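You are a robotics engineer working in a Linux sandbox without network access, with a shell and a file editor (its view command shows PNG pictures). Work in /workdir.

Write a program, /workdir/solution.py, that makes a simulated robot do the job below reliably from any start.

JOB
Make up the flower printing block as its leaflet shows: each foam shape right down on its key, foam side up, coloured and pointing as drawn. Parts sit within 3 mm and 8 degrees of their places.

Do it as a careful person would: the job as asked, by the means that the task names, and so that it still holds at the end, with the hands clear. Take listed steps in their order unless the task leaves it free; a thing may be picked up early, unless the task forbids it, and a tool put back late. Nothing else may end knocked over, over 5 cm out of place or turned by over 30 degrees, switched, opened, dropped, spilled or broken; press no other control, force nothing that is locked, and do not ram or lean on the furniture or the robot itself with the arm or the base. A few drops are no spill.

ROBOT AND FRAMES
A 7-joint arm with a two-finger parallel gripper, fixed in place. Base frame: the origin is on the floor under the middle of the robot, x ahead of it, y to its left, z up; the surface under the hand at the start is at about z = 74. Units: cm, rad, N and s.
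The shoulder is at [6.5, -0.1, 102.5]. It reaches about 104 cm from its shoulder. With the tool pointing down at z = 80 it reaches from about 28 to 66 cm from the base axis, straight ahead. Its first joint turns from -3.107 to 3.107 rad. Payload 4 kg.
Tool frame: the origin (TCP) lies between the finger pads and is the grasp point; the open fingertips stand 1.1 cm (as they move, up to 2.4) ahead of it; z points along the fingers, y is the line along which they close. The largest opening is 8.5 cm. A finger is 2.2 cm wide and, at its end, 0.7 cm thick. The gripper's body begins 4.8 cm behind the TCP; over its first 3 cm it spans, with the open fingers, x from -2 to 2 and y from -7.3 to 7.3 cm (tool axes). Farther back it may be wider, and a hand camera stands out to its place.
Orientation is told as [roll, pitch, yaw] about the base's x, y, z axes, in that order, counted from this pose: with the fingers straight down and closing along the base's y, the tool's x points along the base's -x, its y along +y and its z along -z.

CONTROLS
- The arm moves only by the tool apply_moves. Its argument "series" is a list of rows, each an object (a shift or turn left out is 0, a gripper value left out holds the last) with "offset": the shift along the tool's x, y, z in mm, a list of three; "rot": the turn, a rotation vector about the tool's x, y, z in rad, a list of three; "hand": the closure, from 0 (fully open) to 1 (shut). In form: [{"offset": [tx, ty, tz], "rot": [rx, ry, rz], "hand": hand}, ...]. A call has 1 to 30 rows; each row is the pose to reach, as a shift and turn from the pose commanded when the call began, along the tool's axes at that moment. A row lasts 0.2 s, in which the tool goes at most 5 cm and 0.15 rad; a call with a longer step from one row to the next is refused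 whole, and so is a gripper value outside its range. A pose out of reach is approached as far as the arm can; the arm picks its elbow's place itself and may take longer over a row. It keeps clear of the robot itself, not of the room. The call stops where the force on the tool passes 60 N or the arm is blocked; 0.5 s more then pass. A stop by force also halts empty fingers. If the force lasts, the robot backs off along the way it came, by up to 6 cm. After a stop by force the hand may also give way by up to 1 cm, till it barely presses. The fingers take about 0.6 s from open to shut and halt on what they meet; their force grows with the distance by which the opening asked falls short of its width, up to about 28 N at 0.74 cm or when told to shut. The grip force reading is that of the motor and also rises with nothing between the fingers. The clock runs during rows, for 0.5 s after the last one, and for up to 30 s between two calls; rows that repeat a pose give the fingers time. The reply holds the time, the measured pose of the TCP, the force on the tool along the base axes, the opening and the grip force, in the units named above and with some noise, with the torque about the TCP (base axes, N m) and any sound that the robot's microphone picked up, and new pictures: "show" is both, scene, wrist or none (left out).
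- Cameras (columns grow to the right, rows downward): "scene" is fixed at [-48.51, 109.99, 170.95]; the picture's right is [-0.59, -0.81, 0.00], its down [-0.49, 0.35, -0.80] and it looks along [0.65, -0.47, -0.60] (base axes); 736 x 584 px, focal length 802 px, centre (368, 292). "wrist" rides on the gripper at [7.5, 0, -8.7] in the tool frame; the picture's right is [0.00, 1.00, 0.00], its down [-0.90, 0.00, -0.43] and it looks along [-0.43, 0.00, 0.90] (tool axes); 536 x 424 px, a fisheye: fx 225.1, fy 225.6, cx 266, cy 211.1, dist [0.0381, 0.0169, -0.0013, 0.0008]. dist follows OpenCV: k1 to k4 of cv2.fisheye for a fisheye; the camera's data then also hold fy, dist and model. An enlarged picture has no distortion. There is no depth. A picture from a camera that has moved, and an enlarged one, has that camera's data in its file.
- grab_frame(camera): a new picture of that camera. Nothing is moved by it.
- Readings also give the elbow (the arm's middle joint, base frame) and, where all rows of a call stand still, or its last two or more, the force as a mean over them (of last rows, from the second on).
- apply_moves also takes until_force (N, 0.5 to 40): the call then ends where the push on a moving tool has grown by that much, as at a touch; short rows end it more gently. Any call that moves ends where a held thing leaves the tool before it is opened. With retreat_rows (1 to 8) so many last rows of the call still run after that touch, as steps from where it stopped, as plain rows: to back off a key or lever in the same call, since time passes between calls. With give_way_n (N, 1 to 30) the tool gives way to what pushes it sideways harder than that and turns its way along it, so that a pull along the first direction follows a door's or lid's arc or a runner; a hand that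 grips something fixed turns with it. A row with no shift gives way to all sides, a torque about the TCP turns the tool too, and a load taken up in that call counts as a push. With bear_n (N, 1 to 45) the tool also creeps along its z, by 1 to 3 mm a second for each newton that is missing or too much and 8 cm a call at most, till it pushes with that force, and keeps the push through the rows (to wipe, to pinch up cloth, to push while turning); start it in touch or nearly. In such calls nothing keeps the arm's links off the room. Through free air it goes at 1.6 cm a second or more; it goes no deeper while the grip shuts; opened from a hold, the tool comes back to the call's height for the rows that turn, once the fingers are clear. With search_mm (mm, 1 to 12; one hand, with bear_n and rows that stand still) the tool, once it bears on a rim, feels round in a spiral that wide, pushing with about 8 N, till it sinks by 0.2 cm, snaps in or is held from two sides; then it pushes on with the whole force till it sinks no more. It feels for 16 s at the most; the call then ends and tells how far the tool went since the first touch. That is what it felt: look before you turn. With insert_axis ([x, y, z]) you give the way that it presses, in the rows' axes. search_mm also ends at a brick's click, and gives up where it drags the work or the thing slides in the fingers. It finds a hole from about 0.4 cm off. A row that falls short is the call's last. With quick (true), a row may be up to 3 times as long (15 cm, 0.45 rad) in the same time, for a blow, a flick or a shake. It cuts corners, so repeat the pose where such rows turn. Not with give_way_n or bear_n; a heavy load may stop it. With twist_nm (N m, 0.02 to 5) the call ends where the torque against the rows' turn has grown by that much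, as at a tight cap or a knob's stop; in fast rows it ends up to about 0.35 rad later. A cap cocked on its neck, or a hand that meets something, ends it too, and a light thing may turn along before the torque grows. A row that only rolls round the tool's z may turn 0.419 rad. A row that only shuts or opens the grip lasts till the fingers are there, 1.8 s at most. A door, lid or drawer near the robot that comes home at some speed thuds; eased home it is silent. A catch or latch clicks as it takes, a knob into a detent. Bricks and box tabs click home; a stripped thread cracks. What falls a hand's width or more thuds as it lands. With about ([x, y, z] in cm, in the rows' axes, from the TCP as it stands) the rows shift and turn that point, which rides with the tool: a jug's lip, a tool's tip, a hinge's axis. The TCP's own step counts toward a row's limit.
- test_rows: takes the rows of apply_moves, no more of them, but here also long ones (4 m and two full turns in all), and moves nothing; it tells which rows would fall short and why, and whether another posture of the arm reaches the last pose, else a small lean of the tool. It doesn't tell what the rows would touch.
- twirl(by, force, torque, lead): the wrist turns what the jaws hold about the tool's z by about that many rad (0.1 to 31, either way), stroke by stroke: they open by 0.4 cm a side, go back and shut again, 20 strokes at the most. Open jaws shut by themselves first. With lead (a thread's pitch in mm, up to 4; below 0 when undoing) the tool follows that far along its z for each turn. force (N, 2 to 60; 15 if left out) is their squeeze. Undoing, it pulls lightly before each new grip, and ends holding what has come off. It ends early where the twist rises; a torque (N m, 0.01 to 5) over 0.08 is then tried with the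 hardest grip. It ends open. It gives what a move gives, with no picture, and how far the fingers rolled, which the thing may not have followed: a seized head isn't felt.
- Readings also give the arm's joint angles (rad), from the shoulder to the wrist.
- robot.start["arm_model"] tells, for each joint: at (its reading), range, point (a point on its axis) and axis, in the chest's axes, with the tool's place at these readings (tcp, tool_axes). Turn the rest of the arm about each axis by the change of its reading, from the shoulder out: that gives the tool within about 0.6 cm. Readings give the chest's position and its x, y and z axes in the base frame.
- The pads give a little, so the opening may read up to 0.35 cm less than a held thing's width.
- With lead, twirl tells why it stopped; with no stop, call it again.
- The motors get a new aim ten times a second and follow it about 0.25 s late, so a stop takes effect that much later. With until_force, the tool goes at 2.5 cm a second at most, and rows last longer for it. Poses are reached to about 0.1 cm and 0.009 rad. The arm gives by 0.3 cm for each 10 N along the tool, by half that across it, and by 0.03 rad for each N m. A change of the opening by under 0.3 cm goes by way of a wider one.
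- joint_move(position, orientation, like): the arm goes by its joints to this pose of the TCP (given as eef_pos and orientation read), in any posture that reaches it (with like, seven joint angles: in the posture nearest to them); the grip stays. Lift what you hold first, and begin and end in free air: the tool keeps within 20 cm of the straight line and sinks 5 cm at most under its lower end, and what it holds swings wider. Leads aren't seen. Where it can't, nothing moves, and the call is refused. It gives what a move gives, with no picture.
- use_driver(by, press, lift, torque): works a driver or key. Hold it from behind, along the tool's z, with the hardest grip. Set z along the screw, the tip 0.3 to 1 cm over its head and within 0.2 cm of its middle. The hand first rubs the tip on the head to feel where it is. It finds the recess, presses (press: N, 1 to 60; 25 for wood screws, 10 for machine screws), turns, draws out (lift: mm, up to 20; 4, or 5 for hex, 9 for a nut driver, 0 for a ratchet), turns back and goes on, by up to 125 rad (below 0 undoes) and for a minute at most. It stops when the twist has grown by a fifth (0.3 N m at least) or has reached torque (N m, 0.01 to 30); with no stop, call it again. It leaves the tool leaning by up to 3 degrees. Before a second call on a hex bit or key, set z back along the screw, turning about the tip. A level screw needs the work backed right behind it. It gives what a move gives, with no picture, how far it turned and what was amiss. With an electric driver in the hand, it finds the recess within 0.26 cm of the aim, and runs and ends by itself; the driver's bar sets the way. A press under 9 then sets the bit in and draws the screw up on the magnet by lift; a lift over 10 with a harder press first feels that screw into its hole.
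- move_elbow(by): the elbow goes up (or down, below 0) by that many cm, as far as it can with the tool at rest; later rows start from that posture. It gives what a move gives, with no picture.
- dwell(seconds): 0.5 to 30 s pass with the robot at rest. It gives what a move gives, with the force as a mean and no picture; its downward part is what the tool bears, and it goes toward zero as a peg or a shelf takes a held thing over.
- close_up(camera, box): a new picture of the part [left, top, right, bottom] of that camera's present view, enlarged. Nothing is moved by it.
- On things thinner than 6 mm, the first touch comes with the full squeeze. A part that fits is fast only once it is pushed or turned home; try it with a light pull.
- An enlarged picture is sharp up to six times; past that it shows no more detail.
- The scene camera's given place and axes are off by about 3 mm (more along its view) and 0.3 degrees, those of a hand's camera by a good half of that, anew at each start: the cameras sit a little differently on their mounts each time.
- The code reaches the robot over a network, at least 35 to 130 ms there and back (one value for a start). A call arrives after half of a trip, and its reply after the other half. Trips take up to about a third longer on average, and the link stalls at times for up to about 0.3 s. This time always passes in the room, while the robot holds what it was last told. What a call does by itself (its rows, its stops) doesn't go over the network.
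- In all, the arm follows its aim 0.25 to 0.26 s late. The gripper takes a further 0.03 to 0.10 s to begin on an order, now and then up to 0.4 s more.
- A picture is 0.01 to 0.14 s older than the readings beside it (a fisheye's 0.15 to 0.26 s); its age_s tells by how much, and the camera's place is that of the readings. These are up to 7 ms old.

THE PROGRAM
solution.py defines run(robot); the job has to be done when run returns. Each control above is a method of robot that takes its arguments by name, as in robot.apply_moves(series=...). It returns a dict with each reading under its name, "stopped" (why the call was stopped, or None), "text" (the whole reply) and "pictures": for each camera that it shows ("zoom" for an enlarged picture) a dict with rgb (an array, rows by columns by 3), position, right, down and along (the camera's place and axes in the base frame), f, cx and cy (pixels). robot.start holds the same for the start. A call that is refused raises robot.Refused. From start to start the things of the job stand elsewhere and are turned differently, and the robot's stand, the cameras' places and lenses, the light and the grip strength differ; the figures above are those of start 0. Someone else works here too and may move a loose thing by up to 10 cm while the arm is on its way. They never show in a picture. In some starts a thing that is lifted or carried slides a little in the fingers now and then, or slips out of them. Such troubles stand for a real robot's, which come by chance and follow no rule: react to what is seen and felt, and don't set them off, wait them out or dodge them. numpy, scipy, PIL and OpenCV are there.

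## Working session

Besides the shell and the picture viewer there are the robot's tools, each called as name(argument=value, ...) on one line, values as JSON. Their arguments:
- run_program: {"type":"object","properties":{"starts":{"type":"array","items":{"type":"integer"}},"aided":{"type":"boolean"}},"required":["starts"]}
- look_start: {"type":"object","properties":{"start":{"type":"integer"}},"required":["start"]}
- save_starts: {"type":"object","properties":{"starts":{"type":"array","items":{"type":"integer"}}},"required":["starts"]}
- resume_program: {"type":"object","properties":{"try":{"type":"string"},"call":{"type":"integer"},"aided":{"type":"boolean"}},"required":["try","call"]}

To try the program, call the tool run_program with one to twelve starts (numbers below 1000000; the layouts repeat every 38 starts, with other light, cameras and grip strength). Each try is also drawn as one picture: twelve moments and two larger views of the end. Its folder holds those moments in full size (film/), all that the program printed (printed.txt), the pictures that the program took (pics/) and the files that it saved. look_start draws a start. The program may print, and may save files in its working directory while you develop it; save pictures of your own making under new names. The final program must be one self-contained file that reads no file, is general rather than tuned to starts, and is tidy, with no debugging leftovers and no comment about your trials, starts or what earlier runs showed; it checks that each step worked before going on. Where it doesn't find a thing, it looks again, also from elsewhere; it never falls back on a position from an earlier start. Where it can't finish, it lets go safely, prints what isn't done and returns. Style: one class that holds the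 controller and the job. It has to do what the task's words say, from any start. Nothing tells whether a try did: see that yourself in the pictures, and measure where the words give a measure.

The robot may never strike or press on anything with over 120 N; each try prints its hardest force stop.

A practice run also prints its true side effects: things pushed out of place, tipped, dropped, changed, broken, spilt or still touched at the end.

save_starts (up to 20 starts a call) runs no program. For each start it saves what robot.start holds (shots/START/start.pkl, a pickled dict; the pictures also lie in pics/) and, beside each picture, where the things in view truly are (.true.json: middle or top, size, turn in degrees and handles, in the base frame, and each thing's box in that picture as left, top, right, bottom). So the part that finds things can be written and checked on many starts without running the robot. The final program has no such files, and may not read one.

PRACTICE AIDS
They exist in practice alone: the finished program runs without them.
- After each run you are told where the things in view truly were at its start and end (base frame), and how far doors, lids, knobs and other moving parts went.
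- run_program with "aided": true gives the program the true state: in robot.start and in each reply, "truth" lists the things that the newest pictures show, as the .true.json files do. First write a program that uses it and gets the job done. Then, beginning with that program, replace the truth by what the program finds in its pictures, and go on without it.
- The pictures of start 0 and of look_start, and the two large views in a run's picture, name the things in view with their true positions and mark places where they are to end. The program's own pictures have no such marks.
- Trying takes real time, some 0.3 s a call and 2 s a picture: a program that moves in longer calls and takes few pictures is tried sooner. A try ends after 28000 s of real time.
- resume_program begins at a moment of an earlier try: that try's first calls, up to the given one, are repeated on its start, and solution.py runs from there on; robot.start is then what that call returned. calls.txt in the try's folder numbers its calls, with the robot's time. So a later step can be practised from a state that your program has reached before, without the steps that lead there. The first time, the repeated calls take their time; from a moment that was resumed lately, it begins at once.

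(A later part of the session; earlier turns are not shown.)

```bash
cd /workdir && sed -n 1,420p core.py
```

```text
"""Makes up the flower printing block as its leaflet shows. Units: cm, rad, N."""
from types import SimpleNamespace

import cv2
import numpy as np
from numpy.linalg import inv, norm
from scipy.ndimage import map_coordinates
from scipy.optimize import least_squares
from scipy.spatial.transform import Rotation

UP = np.array([0.0, 0.0, 1.0])
TOOL_DOWN = np.diag([-1.0, 1.0, -1.0])

# The robot.
FULL_OPENING = 8.55
TIP_AHEAD = ([0.0, 1.0, 1.7, 2.6, 3.4, 4.3, 5.1, 6.8, 8.6],      # opening
             [2.40, 2.42, 2.42, 2.39, 2.32, 2.22, 2.09, 1.67, 1.09])  # fingertips ahead of the TCP
SQUEEZE = 0.6
SPIN_LIMIT = 2.8
TOUCH_N = 4.0

# The kit, in the block's frame: x to the right and y up the picture, z = 0 on the block's face.
BLOCK_HALF = np.array([9.0, 13.0])
BLOCK_RIM_Z = -0.15
BOARD_HALF = np.array([30.0, 16.0])
BOARD_Z = -1.6
TABLE_Z = -2.5
STOP_Z = -0.9
KEY_HALF = np.array([0.7, 0.3])
KEY_HEIGHT = 0.6
TABLE_HEIGHT = 74.0
MAP_HALF = np.array([70.0, 60.0])
MAP_CELL = 0.1
CARRY_Z = 6.0

# A shape's frame: the origin in its middle, x along its length, z out of the foam.
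HALF_THICK = 0.65
FOAM_FROM = 0.2

# The leaflet, step by step: the shape, its key's place, and the shape's heading in degrees.
LEAFLET = [
    [("centre", 0.0, 4.8, 0),
     ("purple petal", 2.7, 9.477, 60), ("purple petal", -5.4, 4.8, 180),
     ("purple petal", 2.7, 0.123, 300), ("pink petal", 5.4, 4.8, 0),
     ("pink petal", -2.7, 9.477, 120), ("pink petal", -2.7, 0.123, 240)],
    [("pot", 0.0, -10.3, 0), ("leaf", 4.6, -5.2, 30), ("leaf", -4.6, -5.2, 150),
     ("stem", 0.0, -4.8, 90)],
    [("raindrop", -7.0, 9.9, 270), ("raindrop", 7.0, 9.9, 270)],
]


def turn(vector):
    return Rotation.from_rotvec(vector).as_matrix()


def turn_of(rotation):
    return Rotation.from_matrix(rotation).as_rotvec()


def turn_onto(a, b):
    """The shortest rotation that takes direction a to direction b."""
    axis = np.cross(a, b)
    return turn(axis / max(norm(axis), 1e-12) * np.arctan2(norm(axis), np.dot(a, b)))


def pose(rotation, position):
    matrix = np.eye(4)
    matrix[:3, :3], matrix[:3, 3] = rotation, position
    return matrix


def level_pose(position, yaw=0.0):
    return pose(turn(yaw * UP), position)


def shifted(matrix, shift):
    return pose(matrix[:3, :3], matrix[:3, 3] + shift)


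def transform(matrix, points):
    return np.asarray(points, float) @ matrix[:3, :3].T + matrix[:3, 3]


def unit(vector):
    return np.asarray(vector, float) / max(norm(vector), 1e-12)


def wrap(angle):
    return (angle + np.pi) % (2 * np.pi) - np.pi


def yaw_of(matrix):
    return np.arctan2(matrix[1, 0] - matrix[0, 1], matrix[0, 0] + matrix[1, 1])


def tilt_of(matrix):
    return np.arccos(np.clip(matrix[2, 2], -1, 1))


def at_height(outline, z):
    return np.c_[outline, np.full(len(outline), z)]


def rectangle(half):
    return np.array([[1, 1], [-1, 1], [-1, -1], [1, -1]]) * np.asarray(half, float)


def arc(degrees, radius):
    angles = np.radians(degrees)
    return radius * np.c_[np.cos(angles), np.sin(angles)]


def teardrop(length, radius):
    round_end = arc(np.arange(-110, 111, 20), radius) + [length / 2 - radius, 0]
    return np.vstack([round_end, [[-length / 2, 0.19], [-length / 2, -0.19]]])


def lens(length, width):
    x, y = arc(np.arange(0, 360, 22.5), 1.0).T
    return np.c_[x * length / 2, np.sign(y) * np.abs(y) ** 1.35 * width / 2]


def foam_shape(outline, pocket_x, symmetry, hue, hue_range, saturation):
    """A shape of the kit. Its outline runs anticlockwise; `symmetry` turns of it look alike."""
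    sides = np.roll(outline, -1, axis=0) - outline
    lengths = norm(sides, axis=1)
    return SimpleNamespace(
        outline=outline, lengths=lengths, normals=sides[:, ::-1] * [1, -1] / lengths[:, None],
        corners=np.vstack([at_height(outline, -HALF_THICK), at_height(outline, HALF_THICK)]),
        area=cv2.contourArea(outline.astype(np.float32)), pocket=np.array([pocket_x, 0, 0]),
        symmetry=symmetry, hue=hue, hue_range=hue_range, saturation=saturation)


SHAPES = {
    "centre": foam_shape(arc(np.arange(0, 360, 18), 1.7), 0.0, 20, 47, 9, 0.6),
    "purple petal": foam_shape(teardrop(4.4, 1.3), 0.6, 1, 266, 24, 0.35),
    "pink petal": foam_shape(teardrop(4.4, 1.3), 0.6, 1, 336, 18, 0.4),
    "pot": foam_shape(np.array([[2.7, 1.7], [-2.7, 1.7], [-1.9, -1.7], [1.9, -1.7]]),
                      0.0, 1, 17, 8, 0.62),
    "leaf": foam_shape(lens(4.8, 2.3), 0.0, 2, 104, 22, 0.38),
    "stem": foam_shape(rectangle([2.8, 0.7]), 0.0, 2, 138, 24, 0.3),
    "raindrop": foam_shape(teardrop(3.6, 2.2 / 2), 0.5, 1, 215, 14, 0.45),
}


class FlowerBlockJob:
    """Arm control, picture reading and the job. A step that fails raises RuntimeError."""

    def __init__(self, robot):
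        self.robot = robot
        self.read(robot.start)
        model = robot.start["arm_model"]
        joints = np.array(model["point"])
        self.shoulder = np.array(robot.start["chest position"]) + [*joints[0, :2], joints[1, 2]]
        self.upper_arm = norm(joints[3] - joints[1])
        self.forearm = norm(joints[5] - joints[3])
        self.hand_length = norm(model["tcp"] - joints[5])
        self.cameras = robot.start["pictures"]
        self.mounts = [inv(self.tool) @ self.camera_pose(self.cameras["wrist"])]
        self.mount_error = np.eye(4)
        self.block = None
        self.fixed_map = None
        self.sightings = []
        self.places = [
            SimpleNamespace(kind=kind, key=level_pose([x, y, 0], np.radians(heading)), done=False)
            for step in LEAFLET for kind, x, y, heading in step]

    # ------------------------------------------------------------------ the arm

    def read(self, reply):
        rotation = Rotation.from_euler("xyz", reply["orientation"]).as_matrix() @ TOOL_DOWN
        self.tool = pose(rotation, reply["eef_pos"])
        self.joints = np.array(reply["joint angles"])
        self.opening = reply["grip_width"]
        self.force = np.array(reply["force"])
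        return reply["stopped"]

    def to_polar(self, tool):
        """A pose as radius, azimuth, height, spin (about the last joint's angle) and lean."""
        x, y, z = tool[:3, 3] - self.shoulder
        azimuth = np.arctan2(y, x)
        lean = turn_onto(UP, -tool[:3, 2])
        spin = wrap(yaw_of(lean.T @ tool[:3, :3] @ TOOL_DOWN) - azimuth + np.pi)
        return np.r_[np.hypot(x, y), azimuth, z, spin, turn_of(lean)]

    def from_polar(self, polar):
        radius, azimuth, z, spin = polar[:4]
        position = self.shoulder + [radius * np.cos(azimuth), radius * np.sin(azimuth), z]
        return pose(turn(polar[4:]) @ turn((spin + azimuth - np.pi) * UP) @ TOOL_DOWN, position)

    def spin(self):
        return self.joints[6] + wrap(self.to_polar(self.tool)[3] - self.joints[6])

    def in_reach(self, tool):
        """Whether the elbow and the wrist can take this pose with some travel to spare."""
        to_wrist = tool[:3, 3] - self.hand_length * tool[:3, 2] - self.shoulder
        span = norm(to_wrist)
        if not 25.5 < span < self.upper_arm + self.forearm - 1.6:
            return False
        along = to_wrist / span
        ahead = (span ** 2 + self.upper_arm ** 2 - self.forearm ** 2) / (2 * span)
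        elbow = ahead * along + np.sqrt(self.upper_arm ** 2 - ahead ** 2) * unit(UP - along[2] * along)
        bend = np.arccos(np.clip(unit(to_wrist - elbow) @ tool[:3, 2], -1, 1))
        return bend < 1.95 and abs(self.to_polar(tool)[3]) < SPIN_LIMIT

    def route(self, goals, step=4.5):
        """Poses, one a row, through the goals; the wrist never turns past its joint's end."""
        here = self.to_polar(self.tool)
        here[3] = self.spin()
        poses = []
        for goal in goals:
            there = self.to_polar(goal)
            if abs(wrap(there[3] - here[3])) < 0.1:
                there[3] = here[3] + wrap(there[3] - here[3])
            way = there - here
            length = norm([way[0], way[1] * max(here[0], there[0]), way[2]])
            angle = abs(way[1] + way[3]) + norm(way[4:])
            count = int(max(length / step, angle / 0.13)) + 1
            poses += [self.from_polar(here + way * (i + 1) / count) for i in range(count)]
            here = there
        return poses

    def rows(self, poses, opening=None):
        hand = {} if opening is None else {"hand": float(np.clip(1 - opening / FULL_OPENING, 0, 1))}
        steps = [inv(self.tool) @ each for each in poses]
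        return [{"offset": (10 * step[:3, 3]).tolist(), "rot": turn_of(step[:3, :3]).tolist(), **hand}
                for step in steps]

    def can_go(self, *goals):
        poses = self.route(goals)
        poses = poses[::-(len(poses) // 30 + 1)][::-1]
        try:
            return "fall short" not in self.robot.test_rows(series=self.rows(poses))["text"]
        except self.robot.Refused:
            return False

    def move(self, *goals, opening=None, step=4.5):
        """Go through the goals in free air and come to rest on the last."""
        poses = self.route(goals, step)
        poses.append(poses[-1])
        while poses:
            stopped = self.read(self.robot.apply_moves(series=self.rows(poses[:20], opening)))
            if stopped:
                raise RuntimeError(stopped)
            poses = poses[20:]
        if norm(self.tool[:3, 3] - goals[-1][:3, 3]) > 1.0:
            raise RuntimeError("the arm fell short of its goal")

    def feel(self, *goals, force=TOUCH_N, step=0.2):
        """Go slowly through the goals until the hand meets something; tell whether it did."""
        poses = self.route(goals, step)
        while poses:
            stopped = self.read(self.robot.apply_moves(series=self.rows(poses[:30]), until_force=force))
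            if stopped and "left the tool" in stopped:
                raise RuntimeError(stopped)
            if stopped:
                return True
            poses = poses[30:]
        return False

    def set_opening(self, opening):
        self.read(self.robot.apply_moves(series=self.rows([self.tool], opening)))

    def raised(self, tool):
        """This pose, lifted so that the hand and its load pass over everything on the block."""
        height = self.block[2, 3] + CARRY_Z + 2.0 * tilt_of(-tool)
        return shifted(tool, max(0.0, height - tool[2, 3]) * UP)

    def way_to(self, goal):
        return [self.raised(self.tool), self.raised(goal), goal]

    def travel(self, goal, opening=None):
        self.move(*self.way_to(goal), opening=opening)

    @staticmethod
    def tip(opening):
        return np.interp(opening, *TIP_AHEAD)

    def hand_points(self, opening):
        """Points on the outside of the fingers, the gripper and its camera, in the tool frame."""
        tip, inner = self.tip(opening), opening / 2
        side = [(x, inner + y, tip - back) for x in np.linspace(-1.1, 1.1, 7)
                for y in (0.0, 0.38, 0.76) for back in (0.0, 0.6)]
        side += [(x, inner + y, tip - back) for x in (-0.7, 0.0, 0.7)
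                 for y, back in ((1.1, 0.8), (1.45, 1.3), (1.6, 2.5))]
        side += [(x, inner + y, tip - back) for x in (-1.4, 1.4) for y, back in ((1.9, 3.8), (0, 3.8))]
        side += [(x, y, z) for x in (-2.0, 2.0) for y, z in ((inner + 3.0, -4.8), (6.8, -7.8))]
        side += [(x, 2.5, z) for x in (5.5, 10.0) for z in (-6.5, -11.0)]
        side += [(x, y, z) for x, y in ((-4.7, 0), (-3.4, 3.4), (0, 4.7), (9.0, 4.7)) for z in (-14, -30)]
        side = np.array(side)
        return np.vstack([side, side * [1, -1, 1]])

    # ------------------------------------------------------------------ pictures

    @staticmethod
    def camera_pose(picture):
        axes = np.array([picture["right"], picture["down"], picture["along"]]).T
        return pose(Rotation.from_matrix(axes).as_matrix(), picture["position"])

    def mount(self):
        """The hand camera's given pose in the tool frame."""
        mounts = np.array(self.mounts)
        return pose(Rotation.from_matrix(mounts[:, :3, :3]).mean().as_matrix(), mounts[:, :3, 3].mean(0))

    def as_view(self, picture, camera):
        view = SimpleNamespace(
            rgb=picture["rgb"], f=picture["f"], centre=np.array([picture["cx"], picture["cy"]]),
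            given=self.camera_pose(picture), hidden=np.zeros(picture["rgb"].shape[:2], np.uint8))
        view.hsv = cv2.cvtColor(cv2.GaussianBlur(view.rgb.astype(np.float32) / 255, (0, 0), 1.0),
                                cv2.COLOR_RGB2HSV)
        view.pose = view.given
        if camera == "wrist":
            self.mounts.append(inv(self.tool) @ view.given)
            view.pose = view.given @ self.mount_error
            view.tool = view.given @ inv(self.mount())
            self.hide_fingers(view)
        return view

    def hide_fingers(self, view):
        """Mark where the fingers show: they cover things, and their pads mirror the foam's colour."""
        tip, inner = self.tip(self.opening), self.opening / 2 - 0.1
        for side in (1, -1):
            box = [(x, side * y, z) for x in (-1.25, 1.25) for y in (inner, inner + 1.8)
                   for z in (tip + 0.1, tip - 7.0)]
            corners = np.clip(self.project(view, transform(view.tool, box)), -5000, 5000)
            cv2.fillConvexPoly(view.hidden, cv2.convexHull(corners.astype(np.int32)), 1)

    def zoom(self, point, radius, camera="wrist"):
        """An enlarged picture of a ball of this radius round the point."""
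        lens_data = self.cameras[camera]
        place = self.tool @ self.mount() if camera == "wrist" else self.camera_pose(lens_data)
        ray = transform(inv(place), point)
        angle = np.arctan2(norm(ray[:2]), ray[2])
        if "dist" in lens_data:
            spread = angle * np.polyval([*lens_data["dist"][::-1], 1.0], angle ** 2)
        else:
            spread = np.tan(angle)
        middle = lens_data["f"] * spread * unit(ray[:2]) + [lens_data["cx"], lens_data["cy"]]
        half = lens_data["f"] * np.arctan(radius / norm(ray)) * 1.05
        size = lens_data["rgb"].shape[1::-1]
        low, high = np.clip(middle - half, 0, size), np.clip(middle + half, 0, size)
        if min(high - low) < 16:
            raise RuntimeError("the place is out of the camera's view")
        reply = self.robot.close_up(camera=camera, box=np.r_[low, high].astype(int).tolist())
        return self.as_view(reply["pictures"]["zoom"], camera)

    @staticmethod
    def project(view, points):
        seen = (np.asarray(points) - view.pose[:3, 3]) @ view.pose[:3, :3]
        return seen[..., :2] / np.maximum(seen[..., 2:], 0.5) * view.f + view.centre

    @staticmethod
    def rays(view, pixels):
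        return at_height((np.atleast_2d(pixels) - view.centre) / view.f, 1.0) @ view.pose[:3, :3].T

    def on_plane(self, view, pixels, z):
        rays = self.rays(view, pixels)
        return view.pose[:3, 3] + rays * (z - view.pose[2, 3]) / np.minimum(rays[:, 2:], -1e-3)

    def look(self, point, radius, height, aside=(0, 0, 0), spin=None, slant=0.1, opening=None):
        """Bring the hand camera over the point, or as near as the arm gets, and take a picture.

        `slant` is how far towards the fingers the camera sees the point."""
        mount = self.mount()
        now = self.spin() if spin is None else spin
        radial = unit((point - self.shoulder) * [1, 1, 0])
        options = []
        for out in (0, -4, 4, -8, 8, -13, 13, -19, -26):
            eye = point + aside + height * UP + (out * radial)
            for each in np.clip(now + np.array([0, -0.5, 0.5, -1, 1, -1.6, 1.6, -2.4, 2.4]), -2.6, 2.6):
                upright = turn((each + np.arctan2(radial[1], radial[0]) - np.pi) * UP) @ TOOL_DOWN
                place = eye + np.tan(slant) * height * upright[:, 0]
                sight = upright @ [-np.sin(slant), 0, np.cos(slant)]
                rotation = turn_onto(sight, unit(point - place)) @ upright
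                tool = pose(rotation, place - rotation @ mount[:3, 3])
                if self.in_reach(tool) and tool[2, 3] > self.block[2, 3] + CARRY_Z - 1:
                    options.append((0.2 * abs(out) + 0.6 * abs(each - now), len(options), tool))
        if not options:
            raise RuntimeError("the camera can't be brought to that place")
        self.travel(min(options)[2], opening)
        return self.zoom(point, radius)

    # ------------------------------------------------------------------ the block

    def match_block(self, view):
        """The block's rough pose and its score: a wooden rectangle across a grey board."""
        cell, reach = 0.5, 110.0
        line = np.arange(-reach, reach, cell)
        grid = np.stack(np.meshgrid(line, line), -1).reshape(-1, 2)
        red, _, blue = cv2.split(cv2.GaussianBlur(view.rgb.astype(np.float32), (0, 0), 1.0))
        woodiness = np.clip(((red - blue) / (red + blue + 4) - 0.1) / 0.08, -1, 1) * (1 - view.hidden)
        face = TABLE_HEIGHT - TABLE_Z
        layers = []
        for z in (face, face + BOARD_Z):
            pixels = self.project(view, at_height(grid, z)).reshape(len(line), -1, 2).astype(np.float32)
            layers.append(cv2.remap(woodiness, np.clip(pixels, -9, 9999), None, cv2.INTER_LINEAR))
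        u, v = np.meshgrid(*[np.arange(-38, 38.1, cell)] * 2)
        best = (-np.inf, None)
        for yaw in np.radians(np.arange(0, 180, 2.5)):
            x, y = abs(u * np.cos(yaw) + v * np.sin(yaw)), abs(v * np.cos(yaw) - u * np.sin(yaw))
            on_block = (x < BLOCK_HALF[0]) & (y < BLOCK_HALF[1])
            on_board = (x < BOARD_HALF[0]) & (y < BOARD_HALF[1])
            grey = on_board & ((x > BLOCK_HALF[0] + 1) | (y > BLOCK_HALF[1] + 1))
            table = ~on_board & (x < BOARD_HALF[0]) & (y < BOARD_HALF[1] + 4)
            score = (cv2.filter2D(layers[0], -1, 0.4 * on_block / on_block.sum())
                     + cv2.filter2D(layers[1], -1, 0.15 * table / table.sum() - 0.45 * grey / grey.sum()))
            if score.max() > best[0]:
                best = (score.max(), level_pose([*grid[score.argmax()], face], yaw))
        return best

    def rim_points(self, view, search):
        """Pixels on the block's rim, within `search` cm of where it is expected, side by side."""
        red = cv2.GaussianBlur(view.rgb[..., 0].astype(np.float32), (0, 0), 0.8)
        eye = transform(inv(self.block), view.pose[:3, 3])
        found = []
        for axis, sign in ((0, 1), (0, -1), (1, 1), (1, -1)):
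            if sign * eye[axis] > BLOCK_HALF[axis]:
                continue
            rim = np.full((40, 3), BLOCK_RIM_Z)
            rim[:, axis] = sign * BLOCK_HALF[axis]
```

```bash
cd /workdir && sed -n 420,800p core.py
```

```text
            rim[:, axis] = sign * BLOCK_HALF[axis]
            rim[:, 1 - axis] = np.linspace(-0.95, 0.95, 40) * BLOCK_HALF[1 - axis]
            outward = np.arange(-search, search, 0.02)
            across = rim[:, None] + outward[:, None] * sign * np.eye(3)[axis]
            pixels = self.project(view, transform(self.block, across))
            profile = map_coordinates(red, pixels.T[::-1], order=3, cval=np.nan).T
            covered = map_coordinates(view.hidden, pixels.T[::-1], order=0).any(0)
            fall = profile[:, :-4] - profile[:, 4:]
            good = ~covered & (np.nan_to_num(fall.max(1) / (profile.max(1) + 1)) > 0.08)
            if good.sum() >= 8:
                found.append((axis, sign, pixels[good, fall[good].argmax(1) + 2]))
        return found

    def fit_block(self, views, with_camera):
        """Fit the block's pose, and if asked the hand camera's mounting, to the block's rim.

        Returns the block's pose and whether the rim was seen to agree with it."""
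        before = self.block

        def apply(values):
            self.block = before @ level_pose(values[:3], values[3])
            if with_camera:
                self.mount_error = pose(turn(values[7:]), values[4:7])
                for view in views:
                    view.pose = view.given @ self.mount_error

        def misfit(values):
            apply(values)
            z = self.block[2, 3] + BLOCK_RIM_Z
            return np.concatenate([
                sign * transform(inv(self.block), self.on_plane(view, pixels, z))[:, axis] - BLOCK_HALF[axis]
                for view, axis, sign, pixels in rims] + [values * weights])

        weights = np.array([0, 0, 0.02, 0, 0.1, 0.1, 0.1, 5, 5, 5] if with_camera else [0, 0, 100, 0])
        values, agrees = np.zeros(len(weights)), False
        for search in (1.2, 0.5, 0.25):
            rims = [(view, *side) for view in views for side in self.rim_points(view, search)]
            if len({side[1:3] for side in rims}) < 3:
                agrees = False
                break
            result = least_squares(misfit, values, loss="cauchy", f_scale=search / 6)
            values, agrees = result.x, np.mean(abs(result.fun) < 0.1) > 0.8
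            apply(values)
        fitted, self.block = self.block, before
        return fitted, agrees

    def layout_score(self, view, block):
        """How many keys, or the shapes on them, show where this pose of the block has them."""
        count = 0
        for place in self.places:
            key = block @ place.key
            if place.done:
                pixel = self.project(view, transform(key, [0, 0, 2 * HALF_THICK]))
                count += map_coordinates(self.foam_mask(view, place.kind), pixel[::-1, None], order=0)[0]
            else:
                spots = transform(key, np.vstack([[0, 0, 0.4], at_height(rectangle([1.3, 1.1]), 0)]))
                light = map_coordinates(view.hsv[..., 2], self.project(view, spots).T[::-1], order=1)
                count += light[0] < 0.8 * np.median(light[1:])
        return count

    def look_at_block(self, **how):
        return self.look(self.block[:3, 3], 16.5, 31.0, **how)

    def find_block(self):
        """Find the block from afar, then from above, and tell its top from its bottom."""
        for azimuth in (None, 0.0, 0.8, -0.8, 1.5):
            if azimuth is None:
                view = self.as_view(self.robot.grab_frame(camera="scene")["pictures"]["scene"], "scene")
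            else:
                self.move(self.from_polar(np.r_[42, azimuth, 8, np.clip(self.spin(), -2.6, 2.6), 0, 0, 0]))
                view = self.zoom(self.tool[:3, 3] * [1, 1, 0] + TABLE_HEIGHT * UP, 45)
            score, guess = self.match_block(view)
            if score < 0.45:
                continue
            self.block = guess
            self.block = self.match_block(self.look(guess[:3, 3], 30, 36))[1]
            view = self.look_at_block()
            self.block, agrees = self.fit_block([view], with_camera=False)
            headings = [self.block, self.block @ level_pose([0, 0, 0], np.pi)]
            scores = [self.layout_score(view, each) for each in headings]
            if agrees and max(scores) >= 9:
                self.block = headings[int(np.argmax(scores))]
                return
        raise RuntimeError("the printing block was not found")

    def calibrate(self):
        """Learn how the hand camera truly sits, from views of the block with the hand turned and leaning."""
        first = np.copysign(2.3, self.spin())
        for _ in range(2):
            views = [self.look(self.block[:3, 3], 16.5, height, spin=spin, slant=slant,
                               aside=transform(self.block, aside) - self.block[:3, 3])
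                     for spin, slant, height, aside in (
                         (first, 0.2, 27, (0, 0, 0)), (first, 0.1, 24, (0, -9, 0)),
                         (first / 2, 0.1, 24, (6, 5, 0)), (0, 0.15, 33, (0, 0, 0)),
                         (0, 0.1, 24, (-6, -7, 0)), (-first / 2, 0.2, 26, (0, 0, 0)),
                         (-first / 2, 0.1, 24, (0, 9, 0)), (-first * 0.8, 0.1, 24, (5, -6, 0)))]
            block, agrees = self.fit_block(views, with_camera=True)
            if agrees:
                self.block = block
                return
            self.mount_error, first = np.eye(4), -first
            self.find_block()
        raise RuntimeError("the hand camera could not be checked against the block")

    def recheck_block(self, view):
        """Follow the block if it has shifted. Tell whether it stands about where it did."""
        block, agrees = self.fit_block([view], with_camera=False)
        if not agrees or self.layout_score(view, block) < 7:
            self.find_block()
            return False
        change = inv(self.block) @ block
        share = 1.0 if norm(change[:2, 3]) > 0.12 or abs(yaw_of(change)) > 0.012 else 0.25
        self.block = self.block @ level_pose(share * change[:3, 3] * [1, 1, 0], share * yaw_of(change))
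        return True

    def seat_of(self, place):
        """The pose of a shape that sits right down on this key."""
        return self.block @ place.key @ level_pose(HALF_THICK * UP - SHAPES[place.kind].pocket)

    # ------------------------------------------------------------------ heights

    @staticmethod
    def cells(local_points):
        limit = 2 * MAP_HALF / MAP_CELL - 1
        return np.clip((local_points[..., :2] + MAP_HALF) / MAP_CELL, 0, limit).astype(np.int32)

    def height_map(self):
        """Heights over the block's face of the table, the board, the block and what is on its keys."""
        heights = np.full((2 * MAP_HALF[::-1] / MAP_CELL).astype(int), TABLE_Z, np.float32)
        solids = [(rectangle(BOARD_HALF), BOARD_Z), (rectangle([10.3, 7.3]), STOP_Z),
                  (rectangle([5.3, 14.3]), STOP_Z), (rectangle(BLOCK_HALF), 0.0)]
        for place in self.places:
            shape = SHAPES[place.kind]
            outline = shape.outline - shape.pocket[:2] if place.done else rectangle(KEY_HALF)
            solids.append((transform(place.key, at_height(outline, 0)),
                           2 * HALF_THICK if place.done else KEY_HEIGHT))
        for outline, z in solids:
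            cv2.fillConvexPoly(heights, self.cells(outline), z)
        return heights

    def over_ground(self, heights, points):
        local = transform(inv(self.block), points)
        cells = self.cells(local)
        return local[..., 2] - heights[cells[..., 1], cells[..., 0]]

    def obstacle_map(self, piece):
        """The height map, a little widened, with the other coloured things seen beside this piece."""
        heights = self.height_map()
        view = piece.views[0]
        coloured = np.any([self.foam_mask(view, kind) for kind in SHAPES], axis=0).astype(np.uint8)
        own = cv2.convexHull(self.project(view, transform(piece.pose, SHAPES[piece.kind].corners)).astype(np.int32))
        cv2.fillConvexPoly(coloured, own, 0)
        cv2.polylines(coloured, [own], True, 0, 13)
        coloured = cv2.morphologyEx(coloured * (1 - view.hidden), cv2.MORPH_OPEN, np.ones((7, 7), np.uint8))
        top = max(piece.pose[2, 3] + HALF_THICK, self.block[2, 3] + BOARD_Z + 2 * HALF_THICK)
        cells = self.cells(transform(inv(self.block), self.on_plane(view, np.argwhere(coloured)[:, ::-1], top)))
        np.maximum.at(heights, (cells[:, 1], cells[:, 0]), top - self.block[2, 3])
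        return cv2.dilate(heights, cv2.getStructuringElement(cv2.MORPH_ELLIPSE, (5, 5)))

    # ------------------------------------------------------------------ seeing the shapes

    @staticmethod
    def foam_mask(view, kind):
        shape = SHAPES[kind]
        hue, saturation, value = cv2.split(view.hsv)
        return ((abs((hue - shape.hue + 180) % 360 - 180) < shape.hue_range)
                & (saturation > shape.saturation) & (value > 0.03)).astype(np.uint8)

    def blobs(self, view, kind, z):
        """Patches of this shape's colour and of a possible size, taken to lie at height z."""
        mask = self.foam_mask(view, kind) * (1 - view.hidden)
        count, labels, stats, middles = cv2.connectedComponentsWithStats(mask)
        found = []
        for i in range(1, count):
            if stats[i, cv2.CC_STAT_AREA] < 25:
                continue
            patch = (labels == i).astype(np.uint8)
            contour = max(cv2.findContours(patch, cv2.RETR_EXTERNAL, cv2.CHAIN_APPROX_NONE)[0], key=len)[:, 0]
            outline = self.on_plane(view, contour, z)[:, :2].astype(np.float32)
            area, length = cv2.contourArea(outline), max(cv2.minAreaRect(outline)[1])
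            if 0.25 < area < 2.0 * SHAPES[kind].area and 1.0 < length < 8.5:
                unseen = cv2.copyMakeBorder(view.hidden[2:-2, 2:-2], 2, 2, 2, 2, cv2.BORDER_CONSTANT, value=1)
                clear = cv2.dilate(unseen, np.ones((5, 5), np.uint8))[contour[:, 1], contour[:, 0]] == 0
                found.append(SimpleNamespace(
                    view=view, mask=patch, contour=contour[clear], whole=clear.all(), pixel=middles[i],
                    position=self.on_plane(view, middles[i], z)[0], outline=outline, area=area,
                    hue=np.median(view.hsv[..., 0][patch > 0])))
        return [blob for blob in found if len(blob.contour) > 15]

    @staticmethod
    def foam_edges(shape, eye):
        """The edges that bound the visible foam, for an eye given in the shape's frame."""
        facing = ((eye[:2] - shape.outline) * shape.normals).sum(1) > 0
        top, foot = at_height(shape.outline, HALF_THICK), at_height(shape.outline, FOAM_FROM)
        rim, upright = facing != (eye[2] > HALF_THICK), facing != np.roll(facing, 1)
        return (np.vstack([top[rim], foot[facing], foot[upright]]),
                np.vstack([np.roll(top, -1, 0)[rim], np.roll(foot, -1, 0)[facing], top[upright]]))

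    def contour_misfit(self, shape, guess, view, pixels):
        """Each contour pixel's distance in cm from the foam's outline, and its slope against the pose."""
        starts, ends = (transform(guess, each) for each in
                        self.foam_edges(shape, transform(inv(guess), view.pose[:3, 3])))
        if not len(starts):
            return np.ones(len(pixels)), np.zeros((len(pixels), 6))
        first = self.project(view, starts)
        along = self.project(view, ends) - first
        apart = pixels[:, None] - first
        share = np.clip((apart * along).sum(-1) / ((along ** 2).sum(-1) + 1e-9), 0, 1)
        apart = apart - share[..., None] * along
        each, nearest = np.arange(len(pixels)), (apart ** 2).sum(-1).argmin(1)
        apart = apart[each, nearest] + 1e-9
        points = starts[nearest] + share[each, nearest, None] * (ends - starts)[nearest]
        seen = (points - view.pose[:3, 3]) @ view.pose[:3, :3]
        distance = norm(apart, axis=1)
        way = apart / distance[:, None]
        slope = np.c_[way, -(way * seen[:, :2]).sum(1) / seen[:, 2]] @ view.pose[:3, :3].T
        return distance * seen[:, 2] / view.f, np.c_[slope, np.cross(points - guess[:3, 3], slope)]

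    def fit_shape(self, kind, start, blobs, slack, samples=200, scales=(0.3, 0.15, 0.06, 0.03)):
        """Fit a shape's pose to its patches. `slack` is how far it is expected to be from `start`:
        along and about the base's x, y and z."""
        guess, stiffness = start.copy(), 1 / np.square(slack)
        contours = [blob.contour[::len(blob.contour) // samples + 1] for blob in blobs]
        for scale in np.repeat(scales, 4):
            drift = np.r_[guess[:3, 3] - start[:3, 3], turn_of(guess[:3, :3] @ start[:3, :3].T)]
            matrix, vector = np.diag(stiffness), -stiffness * drift
            for blob, pixels in zip(blobs, contours):
                distance, slope = self.contour_misfit(SHAPES[kind], guess, blob.view, pixels)
                weight = 12 / len(pixels) / (scale ** 2 + distance ** 2) / (1 + (distance / scale / 4) ** 2)
                matrix += slope.T * weight @ slope
                vector += slope.T * weight @ distance
            step = np.linalg.solve(matrix, vector)
            step /= max(1.0, norm(step[3:]) / 0.35)
            guess = pose(turn(step[3:]) @ guess[:3, :3], guess[:3, 3] + step[:3])
        return guess

    def overlap(self, kind, guess, blobs):
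        """How well the foam of a shape in this pose covers its patches: 1 is perfectly."""
        shape, both, either = SHAPES[kind], 0.0, 0.0
        top, foot = at_height(shape.outline, HALF_THICK), at_height(shape.outline, FOAM_FROM)
        sides = np.stack([top, foot, np.roll(foot, -1, 0), np.roll(top, -1, 0)], 1)
        for blob in blobs:
            view = blob.view
            eye = transform(inv(guess), view.pose[:3, 3])
            faces = list(sides[((eye[:2] - shape.outline) * shape.normals).sum(1) > 0])
            drawn = np.zeros_like(blob.mask)
            for face in faces + [top] * int(eye[2] > HALF_THICK):
                corners = np.clip(self.project(view, transform(guess, face)), -5000, 5000)
                cv2.fillConvexPoly(drawn, np.round(16 * corners).astype(np.int32), 1, shift=4)
            drawn[view.hidden > 0] = 0
            pixel_area = (norm(eye) / view.f) ** 2
            both += np.count_nonzero(drawn & blob.mask) * pixel_area
            either += np.count_nonzero(drawn | blob.mask) * pixel_area
        return both / max(either, 1e-9)

    def solve_pose(self, kind, blobs, any_side):
        """The best pose for these patches: foam up, or with `any_side` lying in any way."""
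        shape = SHAPES[kind]
        middle = blobs[0].position
        if len(blobs) > 1:
            rays = [unit(self.rays(blob.view, blob.pixel)[0]) for blob in blobs]
            across = [np.eye(3) - np.outer(ray, ray) for ray in rays]
            middle = np.linalg.solve(
                sum(across) + 0.002 * np.eye(3),
                sum(a @ blob.view.pose[:3, 3] for a, blob in zip(across, blobs)) + 0.002 * middle)
        lies = [np.eye(3)]
        if any_side:
            normals = shape.normals[np.argsort(-shape.lengths, kind="stable")[:4]]
            lies += [turn_onto(np.r_[normal, 0], -UP) for normal in normals] + [turn([np.pi, 0, 0])]
        foam_middle = np.r_[shape.outline.mean(0) / 2, 0.5]
        slack = [3, 3, 0.7, 0.7, 0.7, 2]

        def ranked(starts):
            fits = [self.fit_shape(kind, each, blobs, slack, 40, (0.3, 0.1)) for each in starts]
            return sorted(fits, key=lambda each: -self.overlap(kind, each, blobs))

        rotations = [turn(yaw * UP) @ lie for lie in lies for yaw in np.radians(np.arange(0, 360, 30))]
        best = ranked([pose(each, middle - each @ foam_middle) for each in rotations])[:3]
        leans = at_height(arc(np.arange(0, 360, 60), 0.45), 0)
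        best = ranked(best + [pose(turn(lean) @ best[0][:3, :3], best[0][:3, 3]) for lean in leans])[:3]
        best = [self.fit_shape(kind, each, blobs, slack, scales=(0.1, 0.04)) for each in best]
        return max(best, key=lambda each: self.overlap(kind, each, blobs))

    def settle(self, piece):
        """If the piece lies flat on the table or the board, refit it at exactly that height."""
        levels = self.block[2, 3] + HALF_THICK + np.array([TABLE_Z, BOARD_Z])
        level = levels[np.argmin(abs(levels - piece.pose[2, 3]))]
        start = level_pose([*piece.pose[:2, 3], level], yaw_of(piece.pose))
        starts = [start @ level_pose([0, 0, 0], np.radians(a)) for a in (-6, 0, 6)]
        fits = [self.fit_shape(piece.kind, each, piece.blobs, [2, 2, 1e-3, 1e-4, 1e-4, 1],
                               scales=(0.1, 0.03, 0.015)) for each in starts]
        misfits = [self.mean_misfit(piece.kind, each, piece.blobs) for each in fits]
        piece.flat = (min(misfits) < self.mean_misfit(piece.kind, piece.pose, piece.blobs) + 0.015
                      and tilt_of(piece.pose) < 0.2)
        if piece.flat:
            piece.pose = fits[int(np.argmin(misfits))]
        piece.match = self.overlap(piece.kind, piece.pose, piece.blobs)

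    def mean_misfit(self, kind, guess, blobs):
        return np.mean([np.minimum(self.contour_misfit(SHAPES[kind], guess, blob.view, blob.contour)[0], 0.2).mean()
                        for blob in blobs])

    def is_placed(self, kind, position):
        return any(place.done and place.kind == kind and norm((self.seat_of(place)[:3, 3] - position)[:2]) < 1.6
                   for place in self.places)

    def loose_blob(self, view, kind, position, within):
        """The patch nearest to this position that is not a shape already on its key."""
        near = [(norm(blob.position - position) + 2 * max(0, 1 - 3 * blob.area / SHAPES[kind].area), i, blob)
                for i, blob in enumerate(self.blobs(view, kind, position[2]))
                if norm(blob.position - position) < within and not self.is_placed(kind, blob.position)]
        return min(near)[2] if near else None

    def inspect(self, kind, position):
        """Look closely at a sighting. Returns the piece with its pose, or None if it isn't there."""
        for _ in range(2):
            view = self.look(position, 6.5, 20.0, opening=6.0)
            blob = self.loose_blob(view, kind, position, 8.0)
            if blob is None:
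                return None
            off_middle, position = norm(blob.position - position), blob.position
            if blob.whole and off_middle < 3.0:
                break
        piece = SimpleNamespace(kind=kind, views=[view], blobs=[blob])
        piece.pose = self.solve_pose(kind, piece.blobs, any_side=False)
        self.settle(piece)
        if not (piece.flat and piece.match > 0.93):
            spread = np.cov(blob.outline.T)
            across = np.r_[np.linalg.eigh(spread)[1][:, 0], 0]
            for side in (8.0, -8.0):
                view = self.look(position, 5.5, 19.0, aside=side * across)
                blob = self.loose_blob(view, kind, position, 3.0)
                piece.blobs += [blob] if blob else []
            piece.pose = self.solve_pose(kind, piece.blobs, any_side=True)
            self.settle(piece)
        gap = self.over_ground(self.height_map(), transform(piece.pose, SHAPES[kind].corners)).min()
        return piece if piece.match > 0.75 and -1.2 < gap < 1.5 else None

    def note_sightings(self, view):
        """Remember the loose shapes that this picture may show."""
        z = self.block[2, 3] + BOARD_Z + 1.0
        for kind, shape in SHAPES.items():
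            for blob in self.blobs(view, kind, z):
                x, y, _ = transform(inv(self.block), blob.position)
                if abs(x) < BLOCK_HALF[0] and abs(y) < BLOCK_HALF[1]:
                    blob.position = self.on_plane(view, blob.pixel, self.block[2, 3] + 2 * HALF_THICK)[0]
                if abs(x) > 46 or not -26 < y < 33 or self.is_placed(kind, blob.position):
                    continue
                solidity = blob.area / cv2.contourArea(cv2.convexHull(blob.outline))
                doubt = (0.5 * abs(np.log(blob.area / shape.area / 1.1)) + 4 * (1 - solidity)
                         + 2 * ((blob.hue - shape.hue) / shape.hue_range) ** 2 + (not blob.whole)
                         + 0.15 * max(0, abs(x) - BOARD_HALF[0] - 2))
                self.add_sighting(kind, blob.position, doubt)

    def add_sighting(self, kind, position, doubt):
        same = [each for each in self.sightings if each.kind == kind and norm(each.position - position) < 3]
        if all(doubt <= each.doubt for each in same):
            self.sightings = [each for each in self.sightings if not any(each is other for other in same)]
            self.sightings.append(SimpleNamespace(kind=kind, position=position, doubt=doubt))

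    def survey(self, round_number=0):
        """Look over the whole work area; later rounds look from other sides."""
        self.sightings = []
        aside = np.r_[arc([round_number * 125], 12.0 * bool(round_number))[0], 0]
        for x, y in ((-25, -9), (-25, 14), (0, 17), (25, 14), (25, -9), (0, -9)):
            point = transform(self.block, [x, y, BOARD_Z])
            self.note_sightings(self.look(point, 21.0, 32.0, aside=aside, opening=FULL_OPENING))

    def find(self, kind):
        """A loose piece of this kind, closely seen."""
        for round_number in range(4):
            if round_number:
                self.survey(round_number - 1)
            for _ in range(5):
                candidates = [each for each in self.sightings if each.kind == kind and each.doubt < 2 + 2 * round_number]
                if not candidates:
                    break
                sighting = min(candidates, key=lambda each: each.doubt + 0.004 * norm(each.position - self.tool[:3, 3]))
                self.sightings = [each for each in self.sightings if each is not sighting]
                piece = self.inspect(kind, sighting.position)
                if piece:
```

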